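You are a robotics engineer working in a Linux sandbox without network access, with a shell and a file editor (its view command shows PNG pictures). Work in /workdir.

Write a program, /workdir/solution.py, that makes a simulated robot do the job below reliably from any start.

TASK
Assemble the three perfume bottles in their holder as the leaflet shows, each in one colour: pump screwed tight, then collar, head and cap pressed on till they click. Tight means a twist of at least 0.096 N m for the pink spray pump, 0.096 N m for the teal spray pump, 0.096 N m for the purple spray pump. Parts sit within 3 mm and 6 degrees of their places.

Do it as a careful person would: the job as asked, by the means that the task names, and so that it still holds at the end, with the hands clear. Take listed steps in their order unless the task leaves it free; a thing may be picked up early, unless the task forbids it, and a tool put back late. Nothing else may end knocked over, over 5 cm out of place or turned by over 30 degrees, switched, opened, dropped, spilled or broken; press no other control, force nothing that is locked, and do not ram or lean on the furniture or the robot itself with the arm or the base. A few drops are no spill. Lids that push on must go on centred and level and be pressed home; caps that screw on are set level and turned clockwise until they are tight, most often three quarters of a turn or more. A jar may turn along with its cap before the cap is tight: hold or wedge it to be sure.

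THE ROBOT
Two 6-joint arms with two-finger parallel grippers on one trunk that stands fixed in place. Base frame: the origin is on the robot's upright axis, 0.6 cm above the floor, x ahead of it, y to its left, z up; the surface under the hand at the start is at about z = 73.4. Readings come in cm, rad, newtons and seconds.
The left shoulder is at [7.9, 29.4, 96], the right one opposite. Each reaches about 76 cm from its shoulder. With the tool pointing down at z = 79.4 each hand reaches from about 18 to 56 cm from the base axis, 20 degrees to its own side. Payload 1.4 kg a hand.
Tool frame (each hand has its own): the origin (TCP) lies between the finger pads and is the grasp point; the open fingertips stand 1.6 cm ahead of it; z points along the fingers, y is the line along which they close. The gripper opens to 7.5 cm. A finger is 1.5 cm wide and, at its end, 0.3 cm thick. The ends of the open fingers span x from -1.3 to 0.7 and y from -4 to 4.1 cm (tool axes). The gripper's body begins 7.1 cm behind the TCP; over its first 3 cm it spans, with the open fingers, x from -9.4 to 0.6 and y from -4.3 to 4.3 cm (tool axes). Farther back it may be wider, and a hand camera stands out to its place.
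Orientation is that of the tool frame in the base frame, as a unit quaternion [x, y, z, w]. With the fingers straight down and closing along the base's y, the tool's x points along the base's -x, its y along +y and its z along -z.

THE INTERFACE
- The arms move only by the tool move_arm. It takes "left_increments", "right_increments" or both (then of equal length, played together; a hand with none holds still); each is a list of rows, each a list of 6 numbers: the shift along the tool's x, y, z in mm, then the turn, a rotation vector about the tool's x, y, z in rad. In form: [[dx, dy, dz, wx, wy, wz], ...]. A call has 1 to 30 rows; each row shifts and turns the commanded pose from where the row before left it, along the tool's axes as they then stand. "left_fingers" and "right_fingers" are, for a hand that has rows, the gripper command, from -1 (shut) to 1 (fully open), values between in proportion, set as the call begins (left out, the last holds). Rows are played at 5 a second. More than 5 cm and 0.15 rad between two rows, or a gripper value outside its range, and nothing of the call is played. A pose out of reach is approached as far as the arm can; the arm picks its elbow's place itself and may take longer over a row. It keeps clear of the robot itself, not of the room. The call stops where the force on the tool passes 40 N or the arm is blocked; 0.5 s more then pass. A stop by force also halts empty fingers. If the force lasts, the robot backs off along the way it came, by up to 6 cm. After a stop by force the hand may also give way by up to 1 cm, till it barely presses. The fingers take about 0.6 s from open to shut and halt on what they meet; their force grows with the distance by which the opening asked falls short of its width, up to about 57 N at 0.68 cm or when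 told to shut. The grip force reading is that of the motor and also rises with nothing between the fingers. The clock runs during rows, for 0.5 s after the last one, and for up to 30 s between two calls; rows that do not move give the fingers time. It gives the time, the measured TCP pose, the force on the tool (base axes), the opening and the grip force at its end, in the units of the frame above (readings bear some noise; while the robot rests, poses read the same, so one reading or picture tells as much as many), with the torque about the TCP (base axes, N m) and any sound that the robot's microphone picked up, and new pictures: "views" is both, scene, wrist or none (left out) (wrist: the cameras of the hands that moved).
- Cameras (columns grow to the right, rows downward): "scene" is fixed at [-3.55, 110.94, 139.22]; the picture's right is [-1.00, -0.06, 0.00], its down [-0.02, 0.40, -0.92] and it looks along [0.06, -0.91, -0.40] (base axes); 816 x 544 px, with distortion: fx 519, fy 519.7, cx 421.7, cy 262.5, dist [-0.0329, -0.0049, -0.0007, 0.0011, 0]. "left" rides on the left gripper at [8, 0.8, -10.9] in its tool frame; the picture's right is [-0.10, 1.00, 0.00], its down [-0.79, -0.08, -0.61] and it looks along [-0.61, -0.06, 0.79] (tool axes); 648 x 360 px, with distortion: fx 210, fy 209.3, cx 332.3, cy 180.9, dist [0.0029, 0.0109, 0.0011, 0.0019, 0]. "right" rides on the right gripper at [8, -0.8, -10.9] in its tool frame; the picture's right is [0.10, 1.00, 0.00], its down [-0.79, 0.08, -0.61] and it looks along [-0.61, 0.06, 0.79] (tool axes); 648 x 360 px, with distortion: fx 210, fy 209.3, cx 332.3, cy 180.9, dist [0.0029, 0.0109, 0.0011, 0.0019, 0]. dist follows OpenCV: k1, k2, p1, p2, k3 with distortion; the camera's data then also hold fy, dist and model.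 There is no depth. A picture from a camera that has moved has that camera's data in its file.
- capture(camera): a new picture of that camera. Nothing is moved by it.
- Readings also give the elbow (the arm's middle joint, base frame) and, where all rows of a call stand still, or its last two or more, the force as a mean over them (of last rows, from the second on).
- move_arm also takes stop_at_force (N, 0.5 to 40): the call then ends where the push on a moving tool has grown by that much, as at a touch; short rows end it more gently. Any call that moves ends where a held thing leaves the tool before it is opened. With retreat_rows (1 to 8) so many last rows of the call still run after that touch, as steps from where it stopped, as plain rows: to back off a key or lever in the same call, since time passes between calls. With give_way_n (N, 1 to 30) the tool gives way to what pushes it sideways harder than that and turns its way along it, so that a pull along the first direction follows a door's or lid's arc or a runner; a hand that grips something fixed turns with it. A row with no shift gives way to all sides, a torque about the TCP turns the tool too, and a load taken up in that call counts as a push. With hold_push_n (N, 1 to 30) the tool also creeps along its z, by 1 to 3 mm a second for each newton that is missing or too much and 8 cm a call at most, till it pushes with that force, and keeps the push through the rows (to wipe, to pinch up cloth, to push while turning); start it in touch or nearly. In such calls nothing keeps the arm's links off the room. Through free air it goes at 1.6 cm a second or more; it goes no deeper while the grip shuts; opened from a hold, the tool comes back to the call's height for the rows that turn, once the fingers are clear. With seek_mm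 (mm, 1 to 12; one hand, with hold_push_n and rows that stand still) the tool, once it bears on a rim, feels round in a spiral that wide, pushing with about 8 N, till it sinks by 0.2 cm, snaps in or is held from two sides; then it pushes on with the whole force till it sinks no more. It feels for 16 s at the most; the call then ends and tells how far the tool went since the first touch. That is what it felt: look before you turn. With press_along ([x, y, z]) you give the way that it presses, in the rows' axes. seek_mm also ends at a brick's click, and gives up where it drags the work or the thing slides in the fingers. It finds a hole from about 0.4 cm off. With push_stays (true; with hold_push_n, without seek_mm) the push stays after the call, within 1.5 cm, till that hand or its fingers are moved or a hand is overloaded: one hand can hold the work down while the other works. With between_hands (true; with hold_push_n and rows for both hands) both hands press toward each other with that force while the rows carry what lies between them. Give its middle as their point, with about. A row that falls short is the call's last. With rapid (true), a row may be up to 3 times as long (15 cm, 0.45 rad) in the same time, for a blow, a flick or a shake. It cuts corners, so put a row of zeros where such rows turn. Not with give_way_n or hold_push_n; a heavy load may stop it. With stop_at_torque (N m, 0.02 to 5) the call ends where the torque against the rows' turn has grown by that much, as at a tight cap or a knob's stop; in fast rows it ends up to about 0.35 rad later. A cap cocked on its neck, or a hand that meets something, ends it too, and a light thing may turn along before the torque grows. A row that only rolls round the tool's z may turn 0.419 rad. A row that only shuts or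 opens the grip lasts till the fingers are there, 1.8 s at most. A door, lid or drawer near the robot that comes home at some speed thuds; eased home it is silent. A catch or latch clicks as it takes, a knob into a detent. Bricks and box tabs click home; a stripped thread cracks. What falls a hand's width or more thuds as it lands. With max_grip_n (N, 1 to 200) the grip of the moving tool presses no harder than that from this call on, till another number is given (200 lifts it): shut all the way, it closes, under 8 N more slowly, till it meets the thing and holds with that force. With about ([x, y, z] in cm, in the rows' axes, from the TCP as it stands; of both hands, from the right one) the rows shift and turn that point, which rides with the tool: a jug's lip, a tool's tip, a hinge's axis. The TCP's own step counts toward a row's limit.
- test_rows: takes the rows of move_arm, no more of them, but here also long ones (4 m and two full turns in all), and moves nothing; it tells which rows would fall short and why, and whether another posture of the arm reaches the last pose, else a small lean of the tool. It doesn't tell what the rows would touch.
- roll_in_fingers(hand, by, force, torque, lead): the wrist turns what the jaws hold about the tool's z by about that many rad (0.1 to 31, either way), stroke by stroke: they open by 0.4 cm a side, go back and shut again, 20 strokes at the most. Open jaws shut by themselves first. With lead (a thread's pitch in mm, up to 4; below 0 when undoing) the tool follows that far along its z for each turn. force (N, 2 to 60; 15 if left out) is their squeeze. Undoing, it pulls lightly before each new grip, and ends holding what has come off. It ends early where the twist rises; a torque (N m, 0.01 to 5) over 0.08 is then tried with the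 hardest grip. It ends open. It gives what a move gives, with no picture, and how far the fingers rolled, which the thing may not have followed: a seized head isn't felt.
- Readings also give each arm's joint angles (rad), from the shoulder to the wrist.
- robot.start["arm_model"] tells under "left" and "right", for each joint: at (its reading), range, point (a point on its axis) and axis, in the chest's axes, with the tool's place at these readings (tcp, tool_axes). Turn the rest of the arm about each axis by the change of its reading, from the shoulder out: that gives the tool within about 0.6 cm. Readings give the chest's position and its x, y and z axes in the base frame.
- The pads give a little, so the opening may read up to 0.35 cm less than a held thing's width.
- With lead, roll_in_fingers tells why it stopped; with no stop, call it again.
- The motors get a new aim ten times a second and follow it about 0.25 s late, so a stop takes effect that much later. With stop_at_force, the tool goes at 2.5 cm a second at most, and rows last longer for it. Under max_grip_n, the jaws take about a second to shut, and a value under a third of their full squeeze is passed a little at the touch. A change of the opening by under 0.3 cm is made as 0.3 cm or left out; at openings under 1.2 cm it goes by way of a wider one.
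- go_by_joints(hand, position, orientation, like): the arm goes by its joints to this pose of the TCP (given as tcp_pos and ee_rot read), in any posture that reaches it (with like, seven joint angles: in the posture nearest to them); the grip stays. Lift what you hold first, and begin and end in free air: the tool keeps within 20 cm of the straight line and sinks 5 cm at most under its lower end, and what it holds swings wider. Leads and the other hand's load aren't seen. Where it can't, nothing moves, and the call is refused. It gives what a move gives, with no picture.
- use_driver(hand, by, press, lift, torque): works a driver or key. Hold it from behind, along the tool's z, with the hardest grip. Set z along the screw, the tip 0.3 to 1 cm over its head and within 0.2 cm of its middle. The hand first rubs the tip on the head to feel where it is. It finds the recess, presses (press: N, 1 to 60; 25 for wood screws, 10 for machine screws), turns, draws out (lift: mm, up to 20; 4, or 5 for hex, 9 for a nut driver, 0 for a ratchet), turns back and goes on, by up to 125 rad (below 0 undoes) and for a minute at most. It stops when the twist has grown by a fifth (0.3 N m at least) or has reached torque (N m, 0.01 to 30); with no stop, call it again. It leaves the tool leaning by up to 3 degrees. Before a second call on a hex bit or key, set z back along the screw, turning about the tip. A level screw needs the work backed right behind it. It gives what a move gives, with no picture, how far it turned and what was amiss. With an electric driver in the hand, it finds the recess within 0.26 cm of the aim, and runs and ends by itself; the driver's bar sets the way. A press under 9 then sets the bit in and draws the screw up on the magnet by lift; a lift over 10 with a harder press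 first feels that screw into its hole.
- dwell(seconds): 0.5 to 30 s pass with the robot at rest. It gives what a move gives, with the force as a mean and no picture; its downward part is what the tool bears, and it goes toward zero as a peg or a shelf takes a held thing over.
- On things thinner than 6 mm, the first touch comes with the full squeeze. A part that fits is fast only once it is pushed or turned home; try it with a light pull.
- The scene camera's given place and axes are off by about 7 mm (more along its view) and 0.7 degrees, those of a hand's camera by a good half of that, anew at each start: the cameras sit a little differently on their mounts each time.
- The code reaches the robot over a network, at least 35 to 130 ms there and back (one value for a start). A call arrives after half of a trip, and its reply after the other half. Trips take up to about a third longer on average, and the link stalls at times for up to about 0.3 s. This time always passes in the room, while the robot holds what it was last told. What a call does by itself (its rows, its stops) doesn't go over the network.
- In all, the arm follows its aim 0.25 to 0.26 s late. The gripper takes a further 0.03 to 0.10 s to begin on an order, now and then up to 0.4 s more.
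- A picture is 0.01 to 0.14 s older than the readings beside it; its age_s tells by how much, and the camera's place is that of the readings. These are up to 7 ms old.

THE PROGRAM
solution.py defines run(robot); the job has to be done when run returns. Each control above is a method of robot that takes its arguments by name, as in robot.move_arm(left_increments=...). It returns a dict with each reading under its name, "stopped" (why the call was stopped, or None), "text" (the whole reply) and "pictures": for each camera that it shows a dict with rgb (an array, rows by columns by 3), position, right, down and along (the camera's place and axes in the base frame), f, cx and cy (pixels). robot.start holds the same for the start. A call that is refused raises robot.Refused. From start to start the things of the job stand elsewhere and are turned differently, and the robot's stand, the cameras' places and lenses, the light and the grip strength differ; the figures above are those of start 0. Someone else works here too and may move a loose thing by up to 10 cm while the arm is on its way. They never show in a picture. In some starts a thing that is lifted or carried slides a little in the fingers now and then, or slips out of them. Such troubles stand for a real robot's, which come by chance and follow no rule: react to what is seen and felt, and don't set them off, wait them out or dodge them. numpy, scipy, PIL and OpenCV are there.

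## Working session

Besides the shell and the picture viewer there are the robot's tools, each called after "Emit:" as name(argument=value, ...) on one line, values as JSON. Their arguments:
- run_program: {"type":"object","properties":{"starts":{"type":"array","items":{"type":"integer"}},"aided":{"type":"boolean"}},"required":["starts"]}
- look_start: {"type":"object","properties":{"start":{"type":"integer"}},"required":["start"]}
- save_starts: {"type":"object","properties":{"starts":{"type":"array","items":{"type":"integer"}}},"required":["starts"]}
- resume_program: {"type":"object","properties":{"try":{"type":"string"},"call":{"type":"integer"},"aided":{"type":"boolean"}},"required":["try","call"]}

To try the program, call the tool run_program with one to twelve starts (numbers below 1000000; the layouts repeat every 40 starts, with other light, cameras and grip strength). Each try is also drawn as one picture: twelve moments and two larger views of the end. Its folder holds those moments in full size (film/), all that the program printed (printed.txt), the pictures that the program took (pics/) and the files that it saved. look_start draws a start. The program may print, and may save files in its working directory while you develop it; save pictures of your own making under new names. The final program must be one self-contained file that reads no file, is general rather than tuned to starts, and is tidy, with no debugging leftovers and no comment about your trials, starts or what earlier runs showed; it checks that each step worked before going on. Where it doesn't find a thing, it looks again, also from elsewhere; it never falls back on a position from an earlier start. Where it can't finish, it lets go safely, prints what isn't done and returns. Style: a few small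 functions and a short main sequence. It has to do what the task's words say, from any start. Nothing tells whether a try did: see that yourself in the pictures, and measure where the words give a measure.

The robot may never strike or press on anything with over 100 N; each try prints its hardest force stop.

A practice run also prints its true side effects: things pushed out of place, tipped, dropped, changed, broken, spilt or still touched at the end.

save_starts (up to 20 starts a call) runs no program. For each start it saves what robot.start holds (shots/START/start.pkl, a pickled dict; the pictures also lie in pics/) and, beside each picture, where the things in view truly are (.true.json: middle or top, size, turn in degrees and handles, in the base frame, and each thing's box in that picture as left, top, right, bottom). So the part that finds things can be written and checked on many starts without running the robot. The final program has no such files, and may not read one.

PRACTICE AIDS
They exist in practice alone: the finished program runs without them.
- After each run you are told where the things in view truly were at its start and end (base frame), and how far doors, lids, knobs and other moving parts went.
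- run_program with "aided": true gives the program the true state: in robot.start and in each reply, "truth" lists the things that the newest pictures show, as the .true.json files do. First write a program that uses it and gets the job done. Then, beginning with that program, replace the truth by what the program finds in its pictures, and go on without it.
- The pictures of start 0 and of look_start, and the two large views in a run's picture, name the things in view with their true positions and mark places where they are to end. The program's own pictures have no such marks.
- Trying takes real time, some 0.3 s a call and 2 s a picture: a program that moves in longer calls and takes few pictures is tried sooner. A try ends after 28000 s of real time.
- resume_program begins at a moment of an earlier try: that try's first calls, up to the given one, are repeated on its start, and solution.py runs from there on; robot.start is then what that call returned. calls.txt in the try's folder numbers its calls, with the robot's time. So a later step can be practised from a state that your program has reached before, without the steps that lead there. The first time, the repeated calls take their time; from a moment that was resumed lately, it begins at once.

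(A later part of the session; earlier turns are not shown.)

```bash
cd /workdir && cat src/f_find.py src/g_plan.py
```

```text
# ---------------------------------------------------------------- finding things

AREAS = {"bottle": 26, "pump": 3.8, "collar": 7.5, "head": 2.0, "cap": 13}  # of their outlines, roughly


def votes(pictures, points, colour):
    """The share of the pictures in which each point has the colour."""
    total = count = 0
    for picture in pictures:
        seen = local(picture.camera, points)
        pixels = picture.project(seen)
        free = sample(picture.free, pixels) * (seen[..., 2] > 1)
        total, count = total + free * sample(picture.masks[colour], pixels), count + free
    return total / (count + 0.5)


def find_slab(pictures, kind, colour, around, reach, yaws):
    """The place where the top of a box shows in its colour, with other colours all round it."""
    prism, cell = SHAPES[kind][0], 0.4
    steps = cell * np.arange(-int(reach / cell) - 38, int(reach / cell) + 39)
    points = np.stack(np.meshgrid(steps + around[0], steps + around[1], prism.top, indexing="ij"), -1)[:, :, 0]
    shares = votes(pictures, points, colour).astype(np.float32)
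    window = points[:77, :77] - points[38, 38]
    results = []
    for yaw in yaws:
        distance = box_distance((window @ rot(yaw * Z))[..., :2], prism.half)
        inside, rim = distance < 0, (distance > 0) & (distance < 2)
        scores = cv2.matchTemplate(shares, (inside / inside.sum() - rim / rim.sum()).astype(np.float32), cv2.TM_CCORR)
        row, column = np.unravel_index(scores.argmax(), scores.shape)
        results.append((scores.max(), pose(points[row + 38, column + 38] * [1, 1, 0], rot(yaw * Z))))
    score, place = max(results, key=lambda result: result[0])
    return score, Thing(kind, colour, place)


def find_leaflet(pictures, holder):
    """The leaning leaflet behind the holder, by its white lower edge and corners against the table."""
    lean = rot(0.47 * Y)
    along, corners = np.outer(np.linspace(-20, 20, 14), Y), np.array([[0, y, z] for y in (-1, 1) for z in (1, 2, 3)])
    inside = np.vstack([along + 0.6 * Z, corners * [1, 20.3, 1]]) @ lean.T
    outside = np.vstack([along - 0.6 * Z, corners * [1, 21.7, 1]]) @ lean.T
    trials = np.array(list(itertools.product(np.arange(11, 21, 0.5), np.arange(-13, 8), np.arange(-0.2, 0.21, 0.025))))
    feet = holder.frame @ pose(trials * [1, 1, 0], rot(trials * Z))
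    scores = votes(pictures, apply(feet, inside), "white") * votes(pictures, apply(feet, outside), "wooden")
    return feet[scores.mean(1).argmax()] @ pose(axes=lean) @ pose(SHAPES["leaflet"][0].half[0] * X)


def replay(world, pictures):
    """Correct the model by pictures that were taken in earlier postures."""
    postures = [arm.posture for arm in world.arms]
    for picture in pictures:
        picture.arm.take(picture.posture)
        world.observe(picture)
    for arm, posture in zip(world.arms, postures):
        arm.take(posture)


def review(world, pictures):
    """Fit the model anew to the pictures, the best views of the holder first."""
    holder = world.things["pale", "holder"]

    def worth(picture):
        outline = Outline(holder, picture, picture.camera)
        return outline.in_sight(outline.points, []).sum() / outline.whole - outline.range / 200

    for arm in world.arms:
        world.doubt(arm, ERROR_DOUBTS.ravel(), anew=True)
    for thing in world.things.values():
        world.add(thing, loose(thing))
    replay(world, sorted(pictures, key=worth, reverse=True))


def loose(thing):
    """The doubt about a thing that has only been seen roughly."""
    return LYING if thing.kind == "pump" else STANDING


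def find_fixtures(world, pictures):
    """Find the holder, the white block and the leaflet, and the cameras' errors with them."""
    score, holder = find_slab(pictures, "holder", "pale", (45, 5), 30, np.arange(-1.2, 1.21, 0.05))
    if score < 0.08:
        return False
    world.things.clear()
    world.add(holder, STANDING)
    review(world, pictures)
    yaws = heading(holder.frame[:, 0]) + np.arange(-0.3, 0.31, 0.03)
    world.add(find_slab(pictures, "block", "white", apply(holder.frame, -19 * Y), 9, yaws)[1], STANDING)
    leaflet = find_leaflet(pictures, holder)
    for name, offset in (("middle", 0), ("left", 63), ("right", -63)):  # the neighbours' leaflets stand in its row
        world.add(Thing("leaflet", name, shifted(leaflet, offset * holder.frame[:3, 1])), STANDING)
    return True


def blobs(picture, colour):
    """The middle of each patch of a colour, and its area as seen from 1 cm."""
    contours = cv2.findContours(picture.masks[colour] & picture.free, cv2.RETR_EXTERNAL, cv2.CHAIN_APPROX_SIMPLE)[0]
    for hull in map(cv2.convexHull, contours):
        moments = cv2.moments(hull)
        if moments["m00"] > 8:
            middle = np.array([moments["m10"], moments["m01"]]) / moments["m00"]
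            area = moments["m00"] + cv2.arcLength(hull, True) / 2
            yield middle, area / picture.focal.prod() / norm(picture.ray(middle)) ** 3


def spots(world, pictures, thing, height):
    """Where patches of the right colour and size put a part's middle, if that is at the given height."""
    points, holder = [], world.things["pale", "holder"].frame
    for picture in pictures:
        eye = picture.camera[:3, 3]
        for middle, area in blobs(picture, thing.colour):
            point = picture.point_at(middle, height)
            on_bench = box_distance(local(holder, point)[:2] - [0, 5], [36, 52]) < 0
            if on_bench and 0.3 < area * norm(point - eye) ** 2 / AREAS[thing.kind] < 1.9:
                points.append(point)
    points = np.reshape(points, (-1, 3))
    for other in world.things.values():
        points = points[other.distance(points) > {"leaflet": -1, "holder": -1}.get(other.kind, 0.4)]
    if len(points):
        ring = SHAPES["cap"][0].corners[:32:2] * 2.5
        points = points[votes(pictures, points[:, None] * [1, 1, 0] + ring, "wooden").mean(1) > 0.15]
    for _ in range(6):
        if not len(points):
            break
        near = norm(points[:, None] - points, axis=-1) < 0.6
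        crowd = near[near.sum(1).argmax()]
        yield points[crowd].mean(0)
        points = points[~crowd]


def likeness(thing, views, reach):
    """How well a thing's outline shows in the pictures, each given with the known things' outlines."""
    total, count = 0, 0.5
    for picture, camera, others in views:
        outline = Outline(thing, picture, camera)
        outline.keep(outline.in_sight(outline.points, others))
        if len(outline.points) >= 6:
            weight = len(outline.points) / outline.whole * min(30 / outline.range, 2)
            total, count = total + weight * outline.contrast(reach)[0], count + weight
    return total / count


def streaks(pictures, lines):
    """How plainly the pictures show a white streak along each row of points."""
    total = 0
    for picture in pictures:
        seen = local(picture.camera, lines)
        pixels, scale = picture.project(seen), picture.focal[0] / np.maximum(seen[..., 2:], 5)
        across = unit((pixels[:, :1] - pixels[:, -1:])[..., ::-1] * [1, -1])
        offsets = np.array([-0.15 * scale, 0 * scale, 0.15 * scale, -0.35 * scale - 1.5, 0.35 * scale + 1.5])
        shades = np.log([sample(picture.rgb, places).min(-1) + 0.03 for places in pixels + offsets * across])
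        ridge = np.clip(2 * (shades[:3].max(0) - shades[3:].max(0)), -0.3, 1)
        total = total + ridge * sample(picture.free, pixels) * (seen[..., 2] > 5) / norm(seen, axis=-1)
    return total.sum(1)


def pump_axes(world, pictures, middle):
    """How a pump lies, by the direction in which its white tube leaves the ferrule."""
    may_lean = world.clearance(as_balls(middle[None]), table=False) < 5
    tilts = np.arange(-0.36, 0.9, 0.12) if may_lean else [0]
    yaws, tilts = (grid.ravel() for grid in np.meshgrid(np.arange(0, 6.28, 0.08), tilts))
    axes = rot(np.outer(yaws, Z)) @ rot(np.outer(tilts + np.pi / 2, Y))
    lines = middle + axes[:, None, :, 2] * np.array([1.3, -2, -2.6, -3.2, -3.8, -4.3, -4.8])[:, None]
    clear = world.clearance(as_balls(lines)) > -0.3
    return axes[np.argmax(streaks(pictures, lines) * (1 - 0.4 * np.abs(tilts)) * clear)]


def candidates(world, pictures, thing, rest):
    """Places that a part might have."""
    half = thing.prisms[0 if thing.kind == "bottle" else -1].top / 2
    if thing.kind == "pump":
        for height in (1.05, 1.8, 2.5, 3.15):
            for spot in spots(world, pictures, thing, height):
                yield pose(spot, pump_axes(world, pictures, spot)) @ pose(-half * Z)
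        return
    turns = spins(18) if abs(rest[2, 2]) < 0.9 else spins(24)[:12 if thing.kind == "bottle" else 1]
    for spot in spots(world, pictures, thing, apply(rest, half * Z)[2]):
        yield from pose(spot, (turns @ rest)[:, :3, :3]) @ pose(-half * Z)


def climb(thing, views):
    """Shift and turn a part on the table till it fits best. Gives its likeness and the part there."""
    best = likeness(thing, views, 2), thing
    for size in (0.5, 0.5, 0.25, 0.15):
        for twist in np.vstack([np.diag([size, size, 0, 0, 0, 0.3 * size])[[0, 1, 5]] * side for side in (1, -1)]):
            trial = thing.at(nudge(best[1].place, lever(best[1].place[:3, 3] - best[1].middle) @ twist))
            best = max(best, (likeness(trial, views, 2), trial), key=lambda pair: pair[0])
    return best


def end_for_end(thing):
    """The part turned over, so that its body fills the same room."""
    middle = pose(Z * thing.prisms[0].top / 2)
    return thing.at(thing.frame @ middle @ pose(axes=DOWN) @ inv(middle))


def is_reversed(world, picture, thing):
    """Whether the end of a part that faces the camera is plain where it should be hollow, or the other way round."""
    outlines = world.outlines(picture)
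    outline, body = Outline(thing, picture, picture.camera), thing.prisms[0]
    disc = np.vstack([SHAPES["cap"][0].corners[:32:2] * body.half.min() * size for size in (0.08, 0.2, 0.3, 0.42)])
    for height, side in ((0, -1), (body.top, 1)):
        points = apply(outline.view, disc + height * Z)
        if side * outline.view[:3, 2] @ unit(points[0]) < -0.35 and outline.in_sight(points, outlines).all():
            shades = sample(picture.rgb, picture.project(points)).max(1)
            hollow = 1 - np.percentile(shades, 8) / np.percentile(shades, 75)
            return hollow < 0.15 if (side > 0) == (thing.kind == "bottle") else hollow > 0.42
    return False


def find_part(world, pictures, thing):
    """The likeness of a part's best place in the pictures, and the part there."""
    def has_room(trial):
        return world.clearance(as_balls(apply(trial.frame, thing.skin)), table=False) > -0.6

    views = [(picture, picture.camera, world.outlines(picture)) for picture in pictures]
    best = 0, thing
    for rest in thing.rests()[:None if thing.handled else 1]:
        trials = list(filter(has_room, map(thing.at, candidates(world, pictures, thing, rest))))
        if trials:
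            found = climb(max(trials, key=lambda trial: likeness(trial, views, 4)), views)
            if abs(rest[2, 2]) < 0.1 and thing.kind != "pump":
                found = max(found, climb(end_for_end(found[1]), views), key=lambda pair: pair[0])
            best = found if found[0] > best[0] + 0.04 else best
    if thing.handled and (thing.kind == "bottle" or (thing.colour, "bottle") in world.things):
        seated = thing.at(seat(world, thing))
        best = max(best, (likeness(seated, views, 1) - 0.1, seated), key=lambda pair: pair[0])
    return best


def find_parts(world, pictures):
    """Look in the pictures for all parts whose place isn't known, the big ones first."""
    found = []
    for thing in sorted(world.lost.values(), key=lambda thing: -AREAS[thing.kind]):
        score, thing = find_part(world, pictures, thing)
        if score > 0.42:
            thing.tumbled = thing.handled and thing.kind in ("bottle", "head", "cap")
            world.add(thing, loose(thing))
            found.append(thing)
    return found


def let_rest(world, thing):
    """Where a part is seen close to a way of resting on the table, take it to rest just so."""
    alone = world.clearance(as_balls(apply(thing.frame, thing.skin)), [thing], table=False) > 0.8
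    for rest in thing.rests():
        up = thing.frame[:3, :3] @ rest[2, :3]
        if thing.kind == "bottle" and abs(rest[2, 2]) < 0.9:
            up *= np.sign(up[2])
        elif abs(rest[2, 2]) < 0.9:
            axis = thing.frame[:3, 2]
            up = rest[2, 2] * axis + norm(rest[2, :2]) * unit(Z - axis[2] * axis)
        if up[2] > (0.9 if alone else 0.975) and abs(thing.frame[2, 3] - rest[2, 3]) < (1 if alone else 0.35):
            frame = nudge(thing.frame, np.r_[0, 0, rest[2, 3] - thing.frame[2, 3], np.cross(up, Z)])
            world.constrain(thing, frame, [9, 9, 0.03, 0.003, 0.003, 9])


# ---------------------------------------------------------------- planning

TILTS = np.radians([*range(-132, 133, 6), 44, 46])  # finer where the hand reaches farthest
# Where a part may be gripped: the height of the pads on it, and the least height for the fingertips.
GRIP_HEIGHTS = {"bottle": (3.8, 2.5), "pump": (0.85, -0.1), "collar": (1.2, 0.5), "head": (0.9, 0.2), "cap": (2.2, 1.0)}
ROD_HEIGHTS = (-2.0, -3.5, 2.45)  # a pump may be shifted by its tube or stem, too
JAW_ROOM = 0.55  # between each open jaw and the part
HOVER = 9.0  # the hand comes down on its work from this far above


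def grips(thing):
    """Hand poses in a part's frame, by turn about the part and by the way it sits in the hand."""
    axes = tool_axes(0.0, TILTS)
    finger = np.vstack(np.linspace(finger_corners(0)[0, :3], finger_corners(0)[0, 1:4], 4)).reshape(-1, 3)
    height, least = GRIP_HEIGHTS[thing.kind]
    drop = ((finger - PAD) @ axes[:, 2].T).min(0)
    ways = pose(np.outer(np.maximum(height, least - np.maximum(drop, -1)), Z) - axes @ PAD, axes)
    ways = np.vstack([shifted(ways, offset * X) for offset in (0, 0.35, -0.35)])
    if thing.kind == "pump":
        more = np.vstack([pose(height * Z - axes @ (1.35 * PAD), axes) for height in ROD_HEIGHTS])
        ways = np.vstack([ways, more[thing.prisms[0].distance(apply(more, finger)).min(1) > 0.1]])
    if thing.kind == "bottle":
        ways = np.vstack(spins(4)[:2, None] @ ways)
    return symmetries(thing)[:, None] @ ways


def symmetries(thing):
    return spins(2 if thing.kind == "bottle" else 36)


def width(thing, grip):
    """A part's width between the jaws."""
    if thing.kind == "pump" and not -1 < apply(grip, PAD)[2] < 2:
        return 2 * thing.rods[0].radius
    return 2 * thing.prisms[0 if thing.kind == "bottle" else -1].half[int(abs(grip[1, 1]) > 0.7)]


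def awkwardness(thing, grip):
    """A grip that is off centre, or worse, on a pump's rod, is only good for shifting the part."""
    return 1.5 if width(thing, grip) < 1 else 0.7 if norm(apply(grip, PAD)[:2]) > 0.1 else 0


def opening_for(thing, grip):
    size = width(thing, grip)
    return size + (1.3 if size > 1 and awkwardness(thing, grip) else 2) * JAW_ROOM


def raised(hands, height):
    """Hand poses shifted upward in the plane between the jaws."""
    return shifted(hands, height * unit(Z - hands[..., 2, 1, None] * hands[..., :3, 1]))


def rate(world, arm, hands, opening, skip, rises=(0, 2, 5, HOVER)):
    """How well the arm can come down to each pose from above; minus infinity if it can't."""
    flat = hands.reshape(-1, 4, 4)
    scores = np.where((np.abs(flat[:, 2, 1]) < 0.55) & (flat[:, 2, 2] < -0.3), 1.0, -1.0)
    live = np.flatnonzero(scores > 0)
    for rise in rises if len(live) else ():
        scores[live] = np.minimum(scores[live], (arm.joints_for(raised(flat[live], rise))[1] - 0.06) / 0.3)
    for rise in rises:
        live = np.flatnonzero(scores > 0)
        if len(live):
            balls, room = arm.balls(raised(flat[live], rise), opening)
            is_tip = np.zeros(balls.shape[1], bool)
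            is_tip[:len(hand_balls(0))] = hand_balls(0)[:, 2] > -1
            room = np.min([room, world.clearance(balls[:, is_tip], skip, table=False) - 0.1,
                           world.clearance(balls[:, ~is_tip], skip) - 0.4], axis=0)
            scores[live] = np.minimum(scores[live], np.where(balls[:, is_tip, 2].min(1) > 0.03, room, -1))
    joints = np.abs(arm.joints_for(flat)[0])
    ease = 2 * np.sqrt(np.abs(scores)) - 1.5 * (flat[:, 2, 2] + np.abs(flat[:, 2, 1])) - joints[:, 4:] @ [0.3, 0.1]
    for tried in arm.tried:
        ease -= 1.5 * np.exp(-norm((flat - tried) * [1, 1, 1, 0.25], axis=(1, 2)))
    return np.where(scores > 0, ease, -np.inf).reshape(hands.shape[:-2])


def level(thing):
    """Spin a round part's frame so that level jaws can take it even where it lies on its side."""
    axis = thing.place[:3, 2]
    if thing.kind != "bottle" and abs(axis[2]) < 0.95:
        across = unit(np.cross(Z, axis))
        thing.place = pose(thing.place[:3, 3], np.c_[np.cross(across, axis), across, axis])


class Holds:
    """For a part at some place: the best grip and its score, by arm and by the way it sits in the hand."""

    def __init__(self, world, thing, frame, skip=(), only=None, awkward=True):
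        choices = grips(thing)
        styles = np.array([(opening_for(thing, grip), awkwardness(thing, grip)) for grip in choices[0]])
        scores = np.full((len(world.arms), *choices.shape[:2]), -np.inf)
        for (index, arm), (opening, penalty) in itertools.product(enumerate(world.arms), np.unique(styles, axis=0)):
            some = (styles == (opening, penalty)).all(1) & (only is None or np.isfinite(only.scores[index]))
            if some.any() and (awkward or not penalty):
                scores[index][:, some] = rate(world, arm, frame @ choices[:, some], opening, [thing, *skip]) - penalty
        self.frame, self.scores = frame, scores.max(1)
        self.grips = choices[scores.argmax(1), np.arange(len(styles))]


class Move:
    """The best way for one arm to take a part from one place to another."""

    def __init__(self, world, source, target):
        scores = source.scores + target.scores
        best = np.unravel_index(scores.argmax(), scores.shape)
        self.score, self.arm, self.grip, self.target = scores[best], world.arms[best[0]], source.grips[best], target.frame


def free_places(world, thing, rests):
    """Places on the bare table where a part could be put down, the roomiest first."""
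    holder = world.things["pale", "holder"].frame
    points = apply(holder, np.array(list(itertools.product(range(-20, 13, 2), range(-16, 30, 2), [0.0]))))
    room = world.clearance(as_balls(points + Z)[:, None], [thing], table=False)
    bare = votes(world.overview, points[:, None] + 2 * SHAPES["cap"][0].corners[:32:4], "wooden").mean(1) > 0.7
    worth = np.minimum(room, 8) - 0.15 * norm(points - [33, 0, 0], axis=1)
    usable = bare & (room > 3.5)
    points = points[usable][np.argsort(-worth[usable])]
    while len(points):
        for rest in rests:
            for turn in spins(8)[:8 if abs(rest[2, 2]) < 0.9 else 4 if thing.kind == "bottle" else 1]:
                place = pose(points[0]) @ turn @ rest
                if world.clearance(as_balls(apply(place, thing.skin)), [thing], table=False) > 1.5:
                    yield place
        points = points[norm(points - points[0], axis=1) > 5]


def plan_detour(world, thing, source, target):
    """The best move to a place on the table from which the part can go on to its target, and their score."""
    best, most = None, -np.inf
    for rests in (thing.rests()[:1], thing.rests()[1:]):
        for count, place in enumerate(free_places(world, thing, rests) if np.isfinite(source.scores.max()) else ()):
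            if count > 24 and most > 0:
                return best, most
            first = Move(world, source, Holds(world, thing, place, only=source))
            onward = Move(world, Holds(world, thing, place, only=target), target)
            score = first.score + max(onward.score, -10) - 7.5
            if score > most and norm(gap(thing.frame, place) * [1, 1, 1, 4, 4, 4]) > 4:
                best, most = first, score
    return best, most


def is_free(world, arm, waypoints, margin):
    hands = arm.hands_at(arm.joint_path(waypoints, 0.6))
    balls, room = arm.balls(hands, arm.opening)
    if arm.held:
        balls = np.hstack([balls, as_balls(apply(hands @ arm.held.place, arm.held.skin))])
    room = np.minimum(room + 1, world.clearance(balls))
    steps = 0.2 * np.arange(len(room))
    return (room > np.minimum(margin, np.minimum(room[0] + steps, room[-1] + steps[::-1]) - 0.3)).all()


def fly(world, arm, hand):
    """Take the hand to a pose through free air, by way of another posture if need be."""
    start, end = arm.posture.joints, arm.exact_joints(hand)
    ways = [[start, end]]
    for share in (0.3, 0.6, 1.0):
        high = [joints + share * (np.r_[joints[0], 0.1, -0.25, 1.3, 0, joints[5]] - joints) for joints in (start, end)]
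        ways += [[start, np.mean(high, axis=0), end], [start, *high, end]]
    for margin, way in itertools.product((2.5, 1.0), ways):
        if is_free(world, arm, way, margin):
            return arm.follow(way[1:])
    raise Trouble(f"the {arm.side} arm has no free way")


def park(world, arm):
    side = np.sign(arm.shoulder[1])
    hand = pose([27, side * 42, 23], tool_axes(side * 0.4, 0.1))
    if norm(gap(arm.hand, hand)) > 4:
        fly(world, arm, hand)


def travel(world, arm, hand):
    """Get the other arm out of the way and take this one to a pose."""
    for other in world.arms:
        if other is not arm:
            park(world, other)
    fly(world, arm, hand)


# ---------------------------------------------------------------- looking around

# Poses (x, y, z, yaw, tilt) from which the left hand sees its half of the table; the right one mirrors them.
VIEWS = [(25, 38, 19, 1.4, -0.1), (26, 24, 19, 1.5, 0), (28, 38, 20, 0, -0.2), (27, 22, 20, -0.3, -0.25),
         (26, 4, 18, -0.3, -0.15), (33, 6, 19, -1.2, 0), (38, 10, 18, 0, 0), (38, 20, 18, 0.8, 0),
         (40, 30, 18, -1.2, 0), (40, 32, 18, -0.2, 0)]


def survey(world):
    """Look over the table with both hands, and find the fixtures and the parts."""
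    for rise, turn in ((0, 0), (2, 0.25)):
        for arm in world.arms:
            side = np.sign(arm.shoulder[1])
            for x, y, z, yaw, tilt in VIEWS:
                travel(world, arm, pose([x, side * y, z + rise], tool_axes(side * (yaw - turn), tilt)))
                world.overview.append(arm.snap())
            arm.calibrate_mount([picture for picture in world.overview if picture.arm is arm])
        if find_fixtures(world, world.overview):
            find_parts(world, world.overview)
            for _ in range(2):
                review(world, world.overview)
            return
    raise Trouble("the holder is nowhere to be seen")


def look_over(world, point, turn):
    """Take a picture of a point of the table from as near as an arm gets, if one does."""
    yaws, tilts, backs = (grid.ravel() for grid in np.meshgrid(np.arange(-1.8, 1.9, 0.3), [-0.2, 0, 0.3, 0.6], [0, 6, 12]))
    hands = pose(point + 13 * Z - rot(np.outer(yaws, Z))[:, :, 0] * backs[:, None], tool_axes(yaws, tilts))
    scores = np.array([rate(world, arm, hands, arm.opening, (), (-2, 0)) for arm in world.arms])
    scores += 0.5 * np.cos(yaws - turn) - 0.03 * backs
    index, best = np.unravel_index(scores.argmax(), scores.shape)
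    if not np.isfinite(scores.max()):
        return []
    travel(world, world.arms[index], hands[best])
    world.arms[index].look()
    return [world.arms[index].picture]


def search(world, colour, kind):
    """Look for a part all over the bench, first where it was last, or else far from the hands."""
    holder, last = world.things["pale", "holder"].frame, world.lost[colour, kind].place[:3, 3] * [1, 1, 0]
    points = apply(holder, np.array(list(itertools.product((-17, 0, 15), (-30, -12, 6, 24, 40), [0]))))
    points = [last, *points[np.argsort(norm(points - last, axis=1))]] if last.any() else points[np.argsort(-points[:, 0])]
    pictures = []
    for point in points:
        pictures = pictures[-4:] + look_over(world, point, -0.9) + look_over(world, point, 0.9)
        if pictures and find_parts(world, pictures):
            replay(world, pictures[::-1])
        if (colour, kind) in world.things:
            return
    raise Trouble(f"the {colour} {kind} is nowhere to be seen")
```

```bash
cd /workdir && cat src/h_handle.py src/i_job.py
```

```text
# ---------------------------------------------------------------- handling

GRIP_FORCE, SCREW_GRIP, PRESS_GRIP, USUAL_PUSH, MOST_PUSH = 25, 30, 40, 21, 29  # N
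TIGHT = 0.096 + 0.05  # N m: the twist that is asked for, and what the wrist's friction adds to its reading
STROKE_STEP = np.pi / 18
THREAD = 6 * np.pi  # rad from where a pump rests loosely to where it is tight
NUDGED = np.array([0.15, 0.15, 0.02, 0.005, 0.005, 0.04])  # doubt about a part that the jaws have just met or left
CARRIED = np.array([0.015, 0.003, 0.015, 0.001, 0.004, 0.001])  # the same, in the hand's axes, for one in the jaws
SLID = np.array([0.2, 0.01, 0.2, 0.005, 0.07, 0.005])  # and for one that has slid in them
# Heights above its seat at which a part can catch on a rim, and the steps in which to feel for the opening.
RIMS = {"bottle": [(1.55, 0.13)], "pump": [(4.7, 0.3), (1.45, 0.12)], "collar": [(1.45, 0.08)],
        "head": [(0.2, 0.12)], "cap": [(1.25, 0.1)]}
FEELERS = np.array([[0, 0], [1, 0], [-1, 0], [0, 0.6], [0, -0.6], [2, 0], [-2, 0], [0, 0], [1, 0.8], [-1, -0.8],
                    [1, -0.8], [-1, 0.8], [3, 0], [-3, 0]])  # along and across the camera's view


def pocket(world, colour):
    offset = [0, POCKET_STEP * (1 - COLOURS.index(colour)), POCKET_FLOOR]
    return world.things["pale", "holder"].frame @ pose(offset, rot(Z * np.pi / 2))


def seat(world, thing):
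    """The place where a part comes to rest before it is screwed or pressed home."""
    if thing.kind == "bottle":
        return pocket(world, thing.colour)
    return pose(apply(world.things[thing.colour, "bottle"].frame, SEATS[thing.kind][0] * Z))


def is_seated(world, thing):
    off, margin = inv(seat(world, thing)) @ thing.frame, 1.2 if thing.turned else 0.4
    return norm(off[:2, 3]) < margin and -1.2 < off[2, 3] < margin and off[2, 2] > 0.99


def track(world, arm, thing, deviations):
    """Look at a part and, if it fits badly, try whether it has moved farther. Tells whether it is there."""
    world.doubt(str(thing), deviations)
    share = arm.look().get(thing, 1)
    for factor in (1, 2.5):
        if share < 0.42:
            state = world.state()
            world.doubt(str(thing), factor * (SLID if thing.arm else 0.4 * LYING))
            better = world.observe(arm.picture).get(thing, 0)
            if better > share + 0.2:
                share = better
            else:
                world.restore(state)
    return share > 0.25


def reach(world, arm, thing, grip):
    """Bring the open jaws down round a part."""
    def above(height):
        return raised(thing.frame @ grip, height)

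    def check(doubt):
        if not track(world, arm, thing, doubt * STANDING):
            world.lose(thing)
            raise Trouble(f"the {thing} isn't where it was")
        if thing.tumbled and is_reversed(world, arm.picture, thing):
            world.add(end_for_end(thing), 0.2 * STANDING)
            raise Trouble(f"the {thing} lies the other way round")
        let_rest(world, thing)

    arm.tried.append(above(0))
    travel(world, arm, above(HOVER))
    check(0.1)
    if not np.isfinite(rate(world, arm, above(0), width(thing, grip) + 0.2, own_parts(world, thing), [0.2])):
        raise Trouble(f"there is less room round the {thing} than it seemed")
    arm.slide(above(4.5), 2, opening=opening_for(thing, grip))
    check(0.03)
    arm.settle(above(3.5), 0.15)
    arm.slide(above(0.7))
    arm.look()
    arm.settle(above(0), 0.1)
    if norm(gap(arm.hand, above(0))[:3]) > 0.7:
        raise Trouble(f"the {arm.side} hand doesn't get to the {thing}")
    arm.look()


def own_parts(world, thing):
    """The things that the hand may come close to when it has this part."""
    return [thing, world.things.get((thing.colour, "bottle"))] if thing.arm or thing.frame[2, 3] > 5 else [thing]


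def shut(arm, size, force):
    arm.play([arm.command] * 7, opening=0, max_grip_n=force)
    if not max(size - 0.55, 0.04) < arm.opening < size + 0.45:
        raise Trouble(f"the {arm.side} jaws shut to {arm.opening} cm on something {size:.1f} cm wide")


def centre(world, thing):
    """The jaws hold a part in their middle and square to them."""
    axes = thing.place[:3, :3]
    across = axes @ axes[1].round() if thing.kind == "bottle" else unit(Y - axes[1, 2] * axes[:, 2])
    thing.place = pose(axes=rot(np.cross(across, Y))) @ thing.place
    thing.place[1, 3] = 0
    world.fade(world.slots[str(thing)][1::2], 0)
    world.doubt(str(thing), [0, 0.03, 0, 0.01, 0, 0.01])


def grasp(world, arm, thing, grip):
    reach(world, arm, thing, grip)
    thing.handled, thing.turned = True, 0
    shut(arm, width(thing, grip), GRIP_FORCE)
    track(world, arm, thing, NUDGED)
    world.hand_over(thing, arm)
    centre(world, thing)
    arm.least_opening, arm.clicks = max(arm.opening - 0.6, arm.opening / 2), 0


def check_hold(world, arm):
    return track(world, arm, arm.held, CARRIED)


def pick(world, arm, thing, grip):
    grasp(world, arm, thing, grip)
    arm.slide(raised(arm.hand, HOVER), 2)
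    check_hold(world, arm)


def rate_places(world, arm, place):
    """The scores of the hand poses that bring the held part to a place, and these poses."""
    thing = arm.held
    hands = place @ symmetries(thing) @ inv(thing.place)
    return rate(world, arm, hands, arm.opening + JAW_ROOM, own_parts(world, thing), (0.4, 2, 5, HOVER - 1)), hands


def carry(world, arm, place):
    """Take the held part to above a place. Gives the turn about its own axis that suits the arm."""
    thing, (scores, hands) = arm.held, rate_places(world, arm, place)
    if not np.isfinite(scores.max()):
        raise Trouble(f"the {thing} can't be set down as it is held")
    arm.tried.append(hands[scores.argmax()])
    travel(world, arm, shifted(arm.tried[-1], HOVER * Z))
    check_hold(world, arm)
    return symmetries(thing)[scores.argmax()]


def lower(arm, goal, rim, depth):
    """Creep down toward a pose, keeping to its line till the rim is passed, until the part rests or is deep enough."""
    def lag():
        return arm.reading[2, 3] - arm.command[2, 3]

    first_lag = free_lag = lag()
    arm.slack, most_force = arm.aim() - arm.posture.joints, max(arm.force[2], 0) + 5
    for _ in range(80):
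        off = gap(arm.hand, goal)
        over = -off[2] - rim
        if over > 0.15:
            free_lag = min(lag(), first_lag + 0.9)
        if -off[2] < depth or lag() - free_lag > (0.6 if over > -0.45 else 1.0) or arm.force[2] > most_force:
            break
        astray = norm(off[:2]) > 0.05 and -0.2 < over < 0.3 and lag() - free_lag < 0.3
        twist = off * np.r_[[0.6 * (over > -0.45)] * 2, 0, [0.3] * 3] - np.r_[(0.03 if astray else 0.15) * Z, 0, 0, 0]
        arm.drive([arm.aim() + arm.change_to(nudge(arm.hand, twist))])
    return arm.hand[2, 3] - goal[2, 3]


def press(arm, force):
    """Push the held part down, harder and harder. Tells whether it has clicked."""
    goal = arm.hand
    arm.play([arm.command] * 2, opening=0, max_grip_n=PRESS_GRIP)
    for _ in range(force // 2):
        off = gap(arm.hand, goal)
        if arm.clicks or arm.force[2] > force or off[2] > 2.2:
            break
        straighten = arm.change_to(nudge(arm.hand, off * [0.5, 0.5, 0, 0.5, 0.5, 0.5]))
        arm.drive([arm.aim() + straighten + arm.strain(3)] * 2)
    arm.relax()
    return arm.clicks > 0


def sticks(world, arm):
    """Lift the held part a little, and tell whether its bottle comes along."""
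    bottle, low = world.things[arm.held.colour, "bottle"], arm.hand
    foot = bottle.frame[2, 3]
    arm.settle(shifted(low, 0.8 * Z), 0.15)
    track(world, arm, bottle, [0.1, 0.1, 0.5, 0.02, 0.02, 0.02])
    lifted = bottle.frame[2, 3] > foot + 0.3
    if lifted:
        lower(arm, low, 0, -1)
        track(world, arm, bottle, [0.1, 0.1, 0.5, 0.02, 0.02, 0.02])
    return lifted


def press_home(world, arm, force):
    """Press the held part on. Where it sticks half way, let it right itself, grip it anew and press harder."""
    if not press(arm, force) and sticks(world, arm):
        for _ in range(3):
            arm.play([arm.command] * 3, opening=arm.opening + JAW_ROOM)
            shut(arm, arm.opening - JAW_ROOM, GRIP_FORCE)
            if press(arm, MOST_PUSH):
                return True
        thing = arm.held
        world.hand_over(thing, None)
        raise Trouble(f"the {thing} sticks but doesn't click")
    return arm.clicks > 0


def insert(world, arm, spin):
    """Lower the held part onto its seat, feeling for the opening where it catches; press it home if it clicks."""
    thing = arm.held

    def goal(height, aside=(0, 0)):
        across = arm.hand[:3, 1]
        shift = height * Z + aside[0] * np.cross(across, Z) + aside[1] * across
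        return shifted(seat(world, thing) @ spin @ inv(thing.place), shift)

    def enter(rim, aside):
        arm.settle(goal(rim + 0.7, aside), 0.1)
        check_hold(world, arm)
        arm.settle(goal(rim + 0.45, aside), 0.08)
        height = lower(arm, goal(0, aside), rim, rim - 0.7 if rim > 2 else -1)
        if thing.kind in KINDS[2:] and height < 0.9:
            thing.presses += 1
            return press_home(world, arm, USUAL_PUSH if thing.presses % 4 else MOST_PUSH)
        if thing.kind == "bottle" and 0.3 < height < 1.1:
            press(arm, 5)
            return gap(goal(0), arm.hand)[2] < 0.7
        if height > rim - 0.7 or rim < 2:
            arm.relax()
        return height < rim - 0.7

    arm.slide(goal(5.8 if thing.kind == "pump" else 3.8), 2)
    if not check_hold(world, arm) and thing.kind != "head":  # the fingers hide most of a head
        raise Trouble(f"the {thing} has shifted in the jaws")
    for rim, step in RIMS[thing.kind]:
        arm.slide(goal(rim + 0.9), 0.5)
        if not any(enter(rim, step * feeler) for feeler in FEELERS):
            raise Trouble(f"the {thing} doesn't go home")


def withdraw(world, arm, thing):
    """Open the jaws and rise."""
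    arm.play([arm.command] * 3, opening=arm.opening + 2 * JAW_ROOM)
    track(world, arm, thing, NUDGED + [0, 0, 0.1, 0, 0, 0])
    arm.slide(shifted(arm.hand, 4 * Z), 1.5)
    track(world, arm, thing, 0.3 * NUDGED)
    arm.slide(shifted(arm.hand, (HOVER - 4) * Z), 2.5)
    if not track(world, arm, thing, 0.3 * NUDGED):
        world.lose(thing)


def put_down(world, arm, place):
    thing = arm.held
    goal = place @ carry(world, arm, place) @ inv(thing.place)
    arm.slide(shifted(goal, 1.2 * Z), 2)
    arm.look()
    height = lower(arm, goal, 0, -1)
    arm.relax()
    if height > 1.5:
        raise Trouble(f"the {thing} doesn't get down to the table")
    world.hand_over(thing, None)
    world.doubt(str(thing), 0.3 * LYING * [0, 0, 1, 1, 1, 0])
    let_rest(world, thing)
    withdraw(world, arm, thing)


def plan_strokes(world, pump):
    """The arm and the grips along the longest clockwise stroke that it can give a pump."""
    choices = shifted(grips(pump)[::-1, :len(TILTS)][:, np.abs(TILTS) < 1], 0.3 * Z)
    best, most = None, 0
    for arm in world.arms:
        scores = rate(world, arm, seat(world, pump) @ choices, 3.2, own_parts(world, pump), (-0.6, 2, 5, HOVER))
        for way, start in zip(*np.nonzero(np.isfinite(scores.T))):
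            order = (start + np.arange(16)) % len(choices)
            worst = np.minimum.accumulate(scores[order, way])
            worth = (worst + 3 * (-choices[0, way, 2, 2] - 1)) * np.sqrt(np.arange(16) + 1e-9)
            if worth.max() > most and worth.argmax() > 2:
                best, most = (arm, choices[order[:worth.argmax() + 1], way]), worth.max()
    if not best:
        raise Trouble(f"no arm can turn the {pump}")
    return best


def stroke(arm, pump, path):
    """Grip the pump, turn it, let go and turn back. Tells whether the twist showed it to be tight."""
    hands = pose(pump.frame[:3, 3]) @ path
    arm.settle(hands[0], 0.1)
    slack = arm.aim() - arm.exact_joints(arm.hand)
    joints = np.array([arm.exact_joints(hand) + slack for hand in hands])
    shut(arm, width(pump, path[0]), SCREW_GRIP)
    done, hard = 1, []
    while done < len(joints) and sum(hard[-4:]) < 3:
        steps = joints[done:done + (1 if any(hard[-2:]) else 4)]
        arm.drive(steps + arm.strain(2))
        hard.append(arm.moment[2] > TIGHT)
        done += len(steps)
        pump.turned += len(steps) * STROKE_STEP
    arm.play([arm.command] * 3, opening=arm.opening + 2 * JAW_ROOM)
    arm.drive(joints[:done][::-1])
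    return sum(hard[-4:]) >= 3


def screw(world, pump):
    """Turn a pump down its thread, stroke by stroke, till it is tight."""
    bottle = world.things[pump.colour, "bottle"]
    arm, path = plan_strokes(world, pump)
    pump.place = pose(pump.place[:3, 3])
    reach(world, arm, pump, path[0])
    while pump.turned < 2 * THREAD:
        tight = stroke(arm, pump, path)
        world.doubt(str(bottle), 0.3 * NUDGED * [1, 1, 0, 0, 0, 1])
        world.doubt(str(pump), [0.05, 0.05, 0.08, 0, 0, 0])
        world.constrain(pump, seat(world, pump), [0.02, 0.02, 9, 0.01, 0.01, 9], bottle)
        arm.look()
        if tight and (pump.turned > 0.9 * THREAD or local(bottle.frame, pump.frame[:3, 3])[2] < np.mean(SEATS["pump"])):
            world.fasten(pump)
            return withdraw(world, arm, bottle)
    raise Trouble(f"the {pump} doesn't get tight")


# ---------------------------------------------------------------- the job

def with_bottles(world):
    """The room with stand-ins for the finished bottles in the holder."""
    later = copy.copy(world)
    later.things = dict(world.things)
    for colour in COLOURS:
        later.things[colour, "finished"] = Thing("bottle", colour, pocket(world, colour))
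        later.things[colour, "finished"].join(Thing("cap", colour))
    return later


def loose_parts(world):
    return [thing for thing in world.things.values()
            if thing.kind in KINDS and not (thing.kind == "bottle" and is_seated(world, thing))]


def will_be_shut_in(world, thing):
    level(thing)
    return Holds(with_bottles(world), thing, thing.frame, loose_parts(world)).scores.max() < 2


def plan_move(world, thing, aside=False):
    """A part's next move, and whether that goes to its seat rather than to a better place on the table."""
    let_rest(world, thing)
    level(thing)
    frame = shifted(pocket(world, thing.colour), SEATS.get(thing.kind, [0])[0] * Z)
    source = Holds(world, thing, thing.frame, own_parts(world, thing))
    target = Holds(world, thing, frame, [world.things.get((thing.colour, "bottle"))], awkward=False)
    move = Move(world, source, target)
    if aside or move.score < 4:
        detour, score = plan_detour(with_bottles(world) if aside else world, thing, source, target)
        if aside or score > move.score:
            return detour, False
    return move if np.isfinite(move.score) else None, True


def parts_near(world, thing, balls):
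    """The other loose parts that come close to these balls, the nearest first."""
    gaps = {other: (other.distance(balls[..., :3]) - balls[..., 3]).min() for other in loose_parts(world)}
    return sorted((other for other in gaps if gaps[other] < 0.8 and other is not thing), key=gaps.get)


def blockers(world, thing, frame):
    """The loose parts that are where the hand would best hold a part at this place."""
    holds = Holds(world, thing, frame, loose_parts(world) + own_parts(world, thing.at(frame)))
    best = Move(world, holds, holds)
    hands = np.array([raised(frame @ best.grip, rise) for rise in (0, 2, 5)])
    return parts_near(world, thing, best.arm.balls(hands, opening_for(thing, best.grip))[0]) if best.score > -np.inf else []


def set_aside(world, things):
    """Take the first of these parts that can be gripped to a free place, or else one that is in their way."""
    for thing in things:
        move = plan_move(world, thing, aside=True)[0]
        if move:
            pick(world, move.arm, thing, move.grip)
            return put_down(world, move.arm, move.target)
        things += [other for other in blockers(world, thing, thing.frame) if other not in things]
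    raise Trouble("there is no room for the jaws")


def advance(world, thing):
    """Do the next thing that brings a part nearer to being home."""
    place = seat(world, thing)
    if thing.kind == "pump" and is_seated(world, thing) and thing.turned < 2 * THREAD:
        return screw(world, thing)
    if in_the_way := parts_near(world, thing, as_balls(apply(place, thing.skin) + np.arange(3)[:, None, None] * Z)):
        return set_aside(world, in_the_way)
    move, to_seat = plan_move(world, thing)
    if not move:
        return set_aside(world, blockers(world, thing, thing.frame) + blockers(world, thing, place))
    pick(world, move.arm, thing, move.grip)
    if not to_seat:
        return put_down(world, move.arm, move.target)
    insert(world, move.arm, carry(world, move.arm, seat(world, thing)))
    world.hand_over(thing, None)
    if thing.kind in KINDS[2:]:
        world.fasten(thing)
        thing = world.things[thing.colour, "bottle"]
    else:
        world.doubt(str(thing), [0, 0, 0.1, 0.03, 0.03, 0])
        world.constrain(thing, upright(thing.frame, seat(world, thing)[2, 3]), [9, 9, 0.02, 0.002, 0.002, 9])
    withdraw(world, move.arm, thing)


def upright(frame, height):
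    return nudge(frame, np.r_[0, 0, height - frame[2, 3], np.cross(frame[:3, 2], Z)])


def steps_left(world):
    """The parts that are not home, in the leaflet's order."""
    return [(colour, kind) for kind in KINDS for colour in COLOURS if (colour, kind) in world.lost
            or (colour, kind) in world.things and not (kind == "bottle" and is_seated(world, world.things[colour, kind]))]


def free_hand(world, arm):
    """After a trouble: put down what the hand still holds, or let go of what it touches, and rise."""
    thing = arm.held
    if thing and thing.kind in KINDS[2:] and arm.clicks:
        world.fasten(thing)
    elif thing and arm.opening < arm.least_opening:
        world.lose(thing)
    if not arm.held:
        arm.play([arm.command] * 3, opening=max(arm.opening + 2 * JAW_ROOM * (arm.squeeze > 3), 2))
    if arm.hand[2, 3] < 15:
        arm.slide(shifted(arm.hand, min(HOVER, 16 - arm.hand[2, 3]) * Z), 1.5)
    if arm.held:
        track(world, arm, thing, 4 * CARRIED)
        put_down(world, arm, safe_place(world, arm, thing))


def safe_place(world, arm, thing):
    """A place on the table for the held part: at rest if may be, or else just as it hangs."""
    axes = thing.frame[:3, :3]
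    for rests, least in itertools.product((thing.rests(), [pose(-(thing.skin @ axes[2]).min() * Z, axes)]), (2, -np.inf)):
        for place in free_places(world, thing, rests):
            if rate_places(world, arm, place)[0].max() > least:
                return place
    raise Trouble(f"there is no place for the {thing}")


def attempt(world, step, work):
    """Clear up after earlier troubles; then look for the part or, if its place is known, work on it."""
    try:
        for arm in world.arms:
            if arm.held or arm.hand[2, 3] < HOVER or arm.squeeze > 3:
                free_hand(world, arm)
        for thing in [thing for thing in world.things.values() if thing.kind in KINDS and thing.misses > 3]:
            world.lose(thing)
        if step in world.lost:
            return search(world, *step)
        work(world, world.things[step])
        for arm in world.arms:
            arm.tried.clear()
    except Trouble as trouble:
        print(f"Trying again, since {trouble}.")


def fetch_early(world):
    """Find the parts that haven't shown yet, and bring out those that the bottles would shut in."""
    for kind, colour in itertools.product(KINDS, COLOURS):
        for _ in range(4):
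            thing = world.things.get((colour, kind))
            if thing and (kind == "bottle" or not will_be_shut_in(world, thing)):
                break
            attempt(world, (colour, kind), lambda world, thing: set_aside(world, [thing]))


def assemble(world):
    """Work through the steps. Of the parts of one kind, the one that has had the fewest tries comes next."""
    tries = collections.Counter()
    while steps := [step for step in steps_left(world) if all(tries[step[0], kind] < 12 for kind in KINDS)]:
        step = min((step for step in steps if step[1] == steps[0][1]), key=lambda step: tries[step] // 3)
        if world.lost and step not in world.lost and not tries[step]:
            attempt(world, next(iter(world.lost)), None)
        else:
            attempt(world, step, advance)
        tries[step] += 1


def withdraw_hands(world):
    """End with empty hands, away from the work."""
    for arm in 2 * world.arms:
        try:
            free_hand(world, arm)
            park(world, arm)
        except Trouble as trouble:
            print(f"A hand isn't clear yet, since {trouble}.")


def run(robot):
    world = World(robot)
    try:
        survey(world)
        fetch_early(world)
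        assemble(world)
    except Trouble as trouble:
        print(f"Stopping, since {trouble}.")
    withdraw_hands(world)
    missing = [f"{colour} {kind}" for colour, kind in steps_left(world)]
    print("Not done: " + ", ".join(missing) if missing else "All three bottles are assembled.")
```

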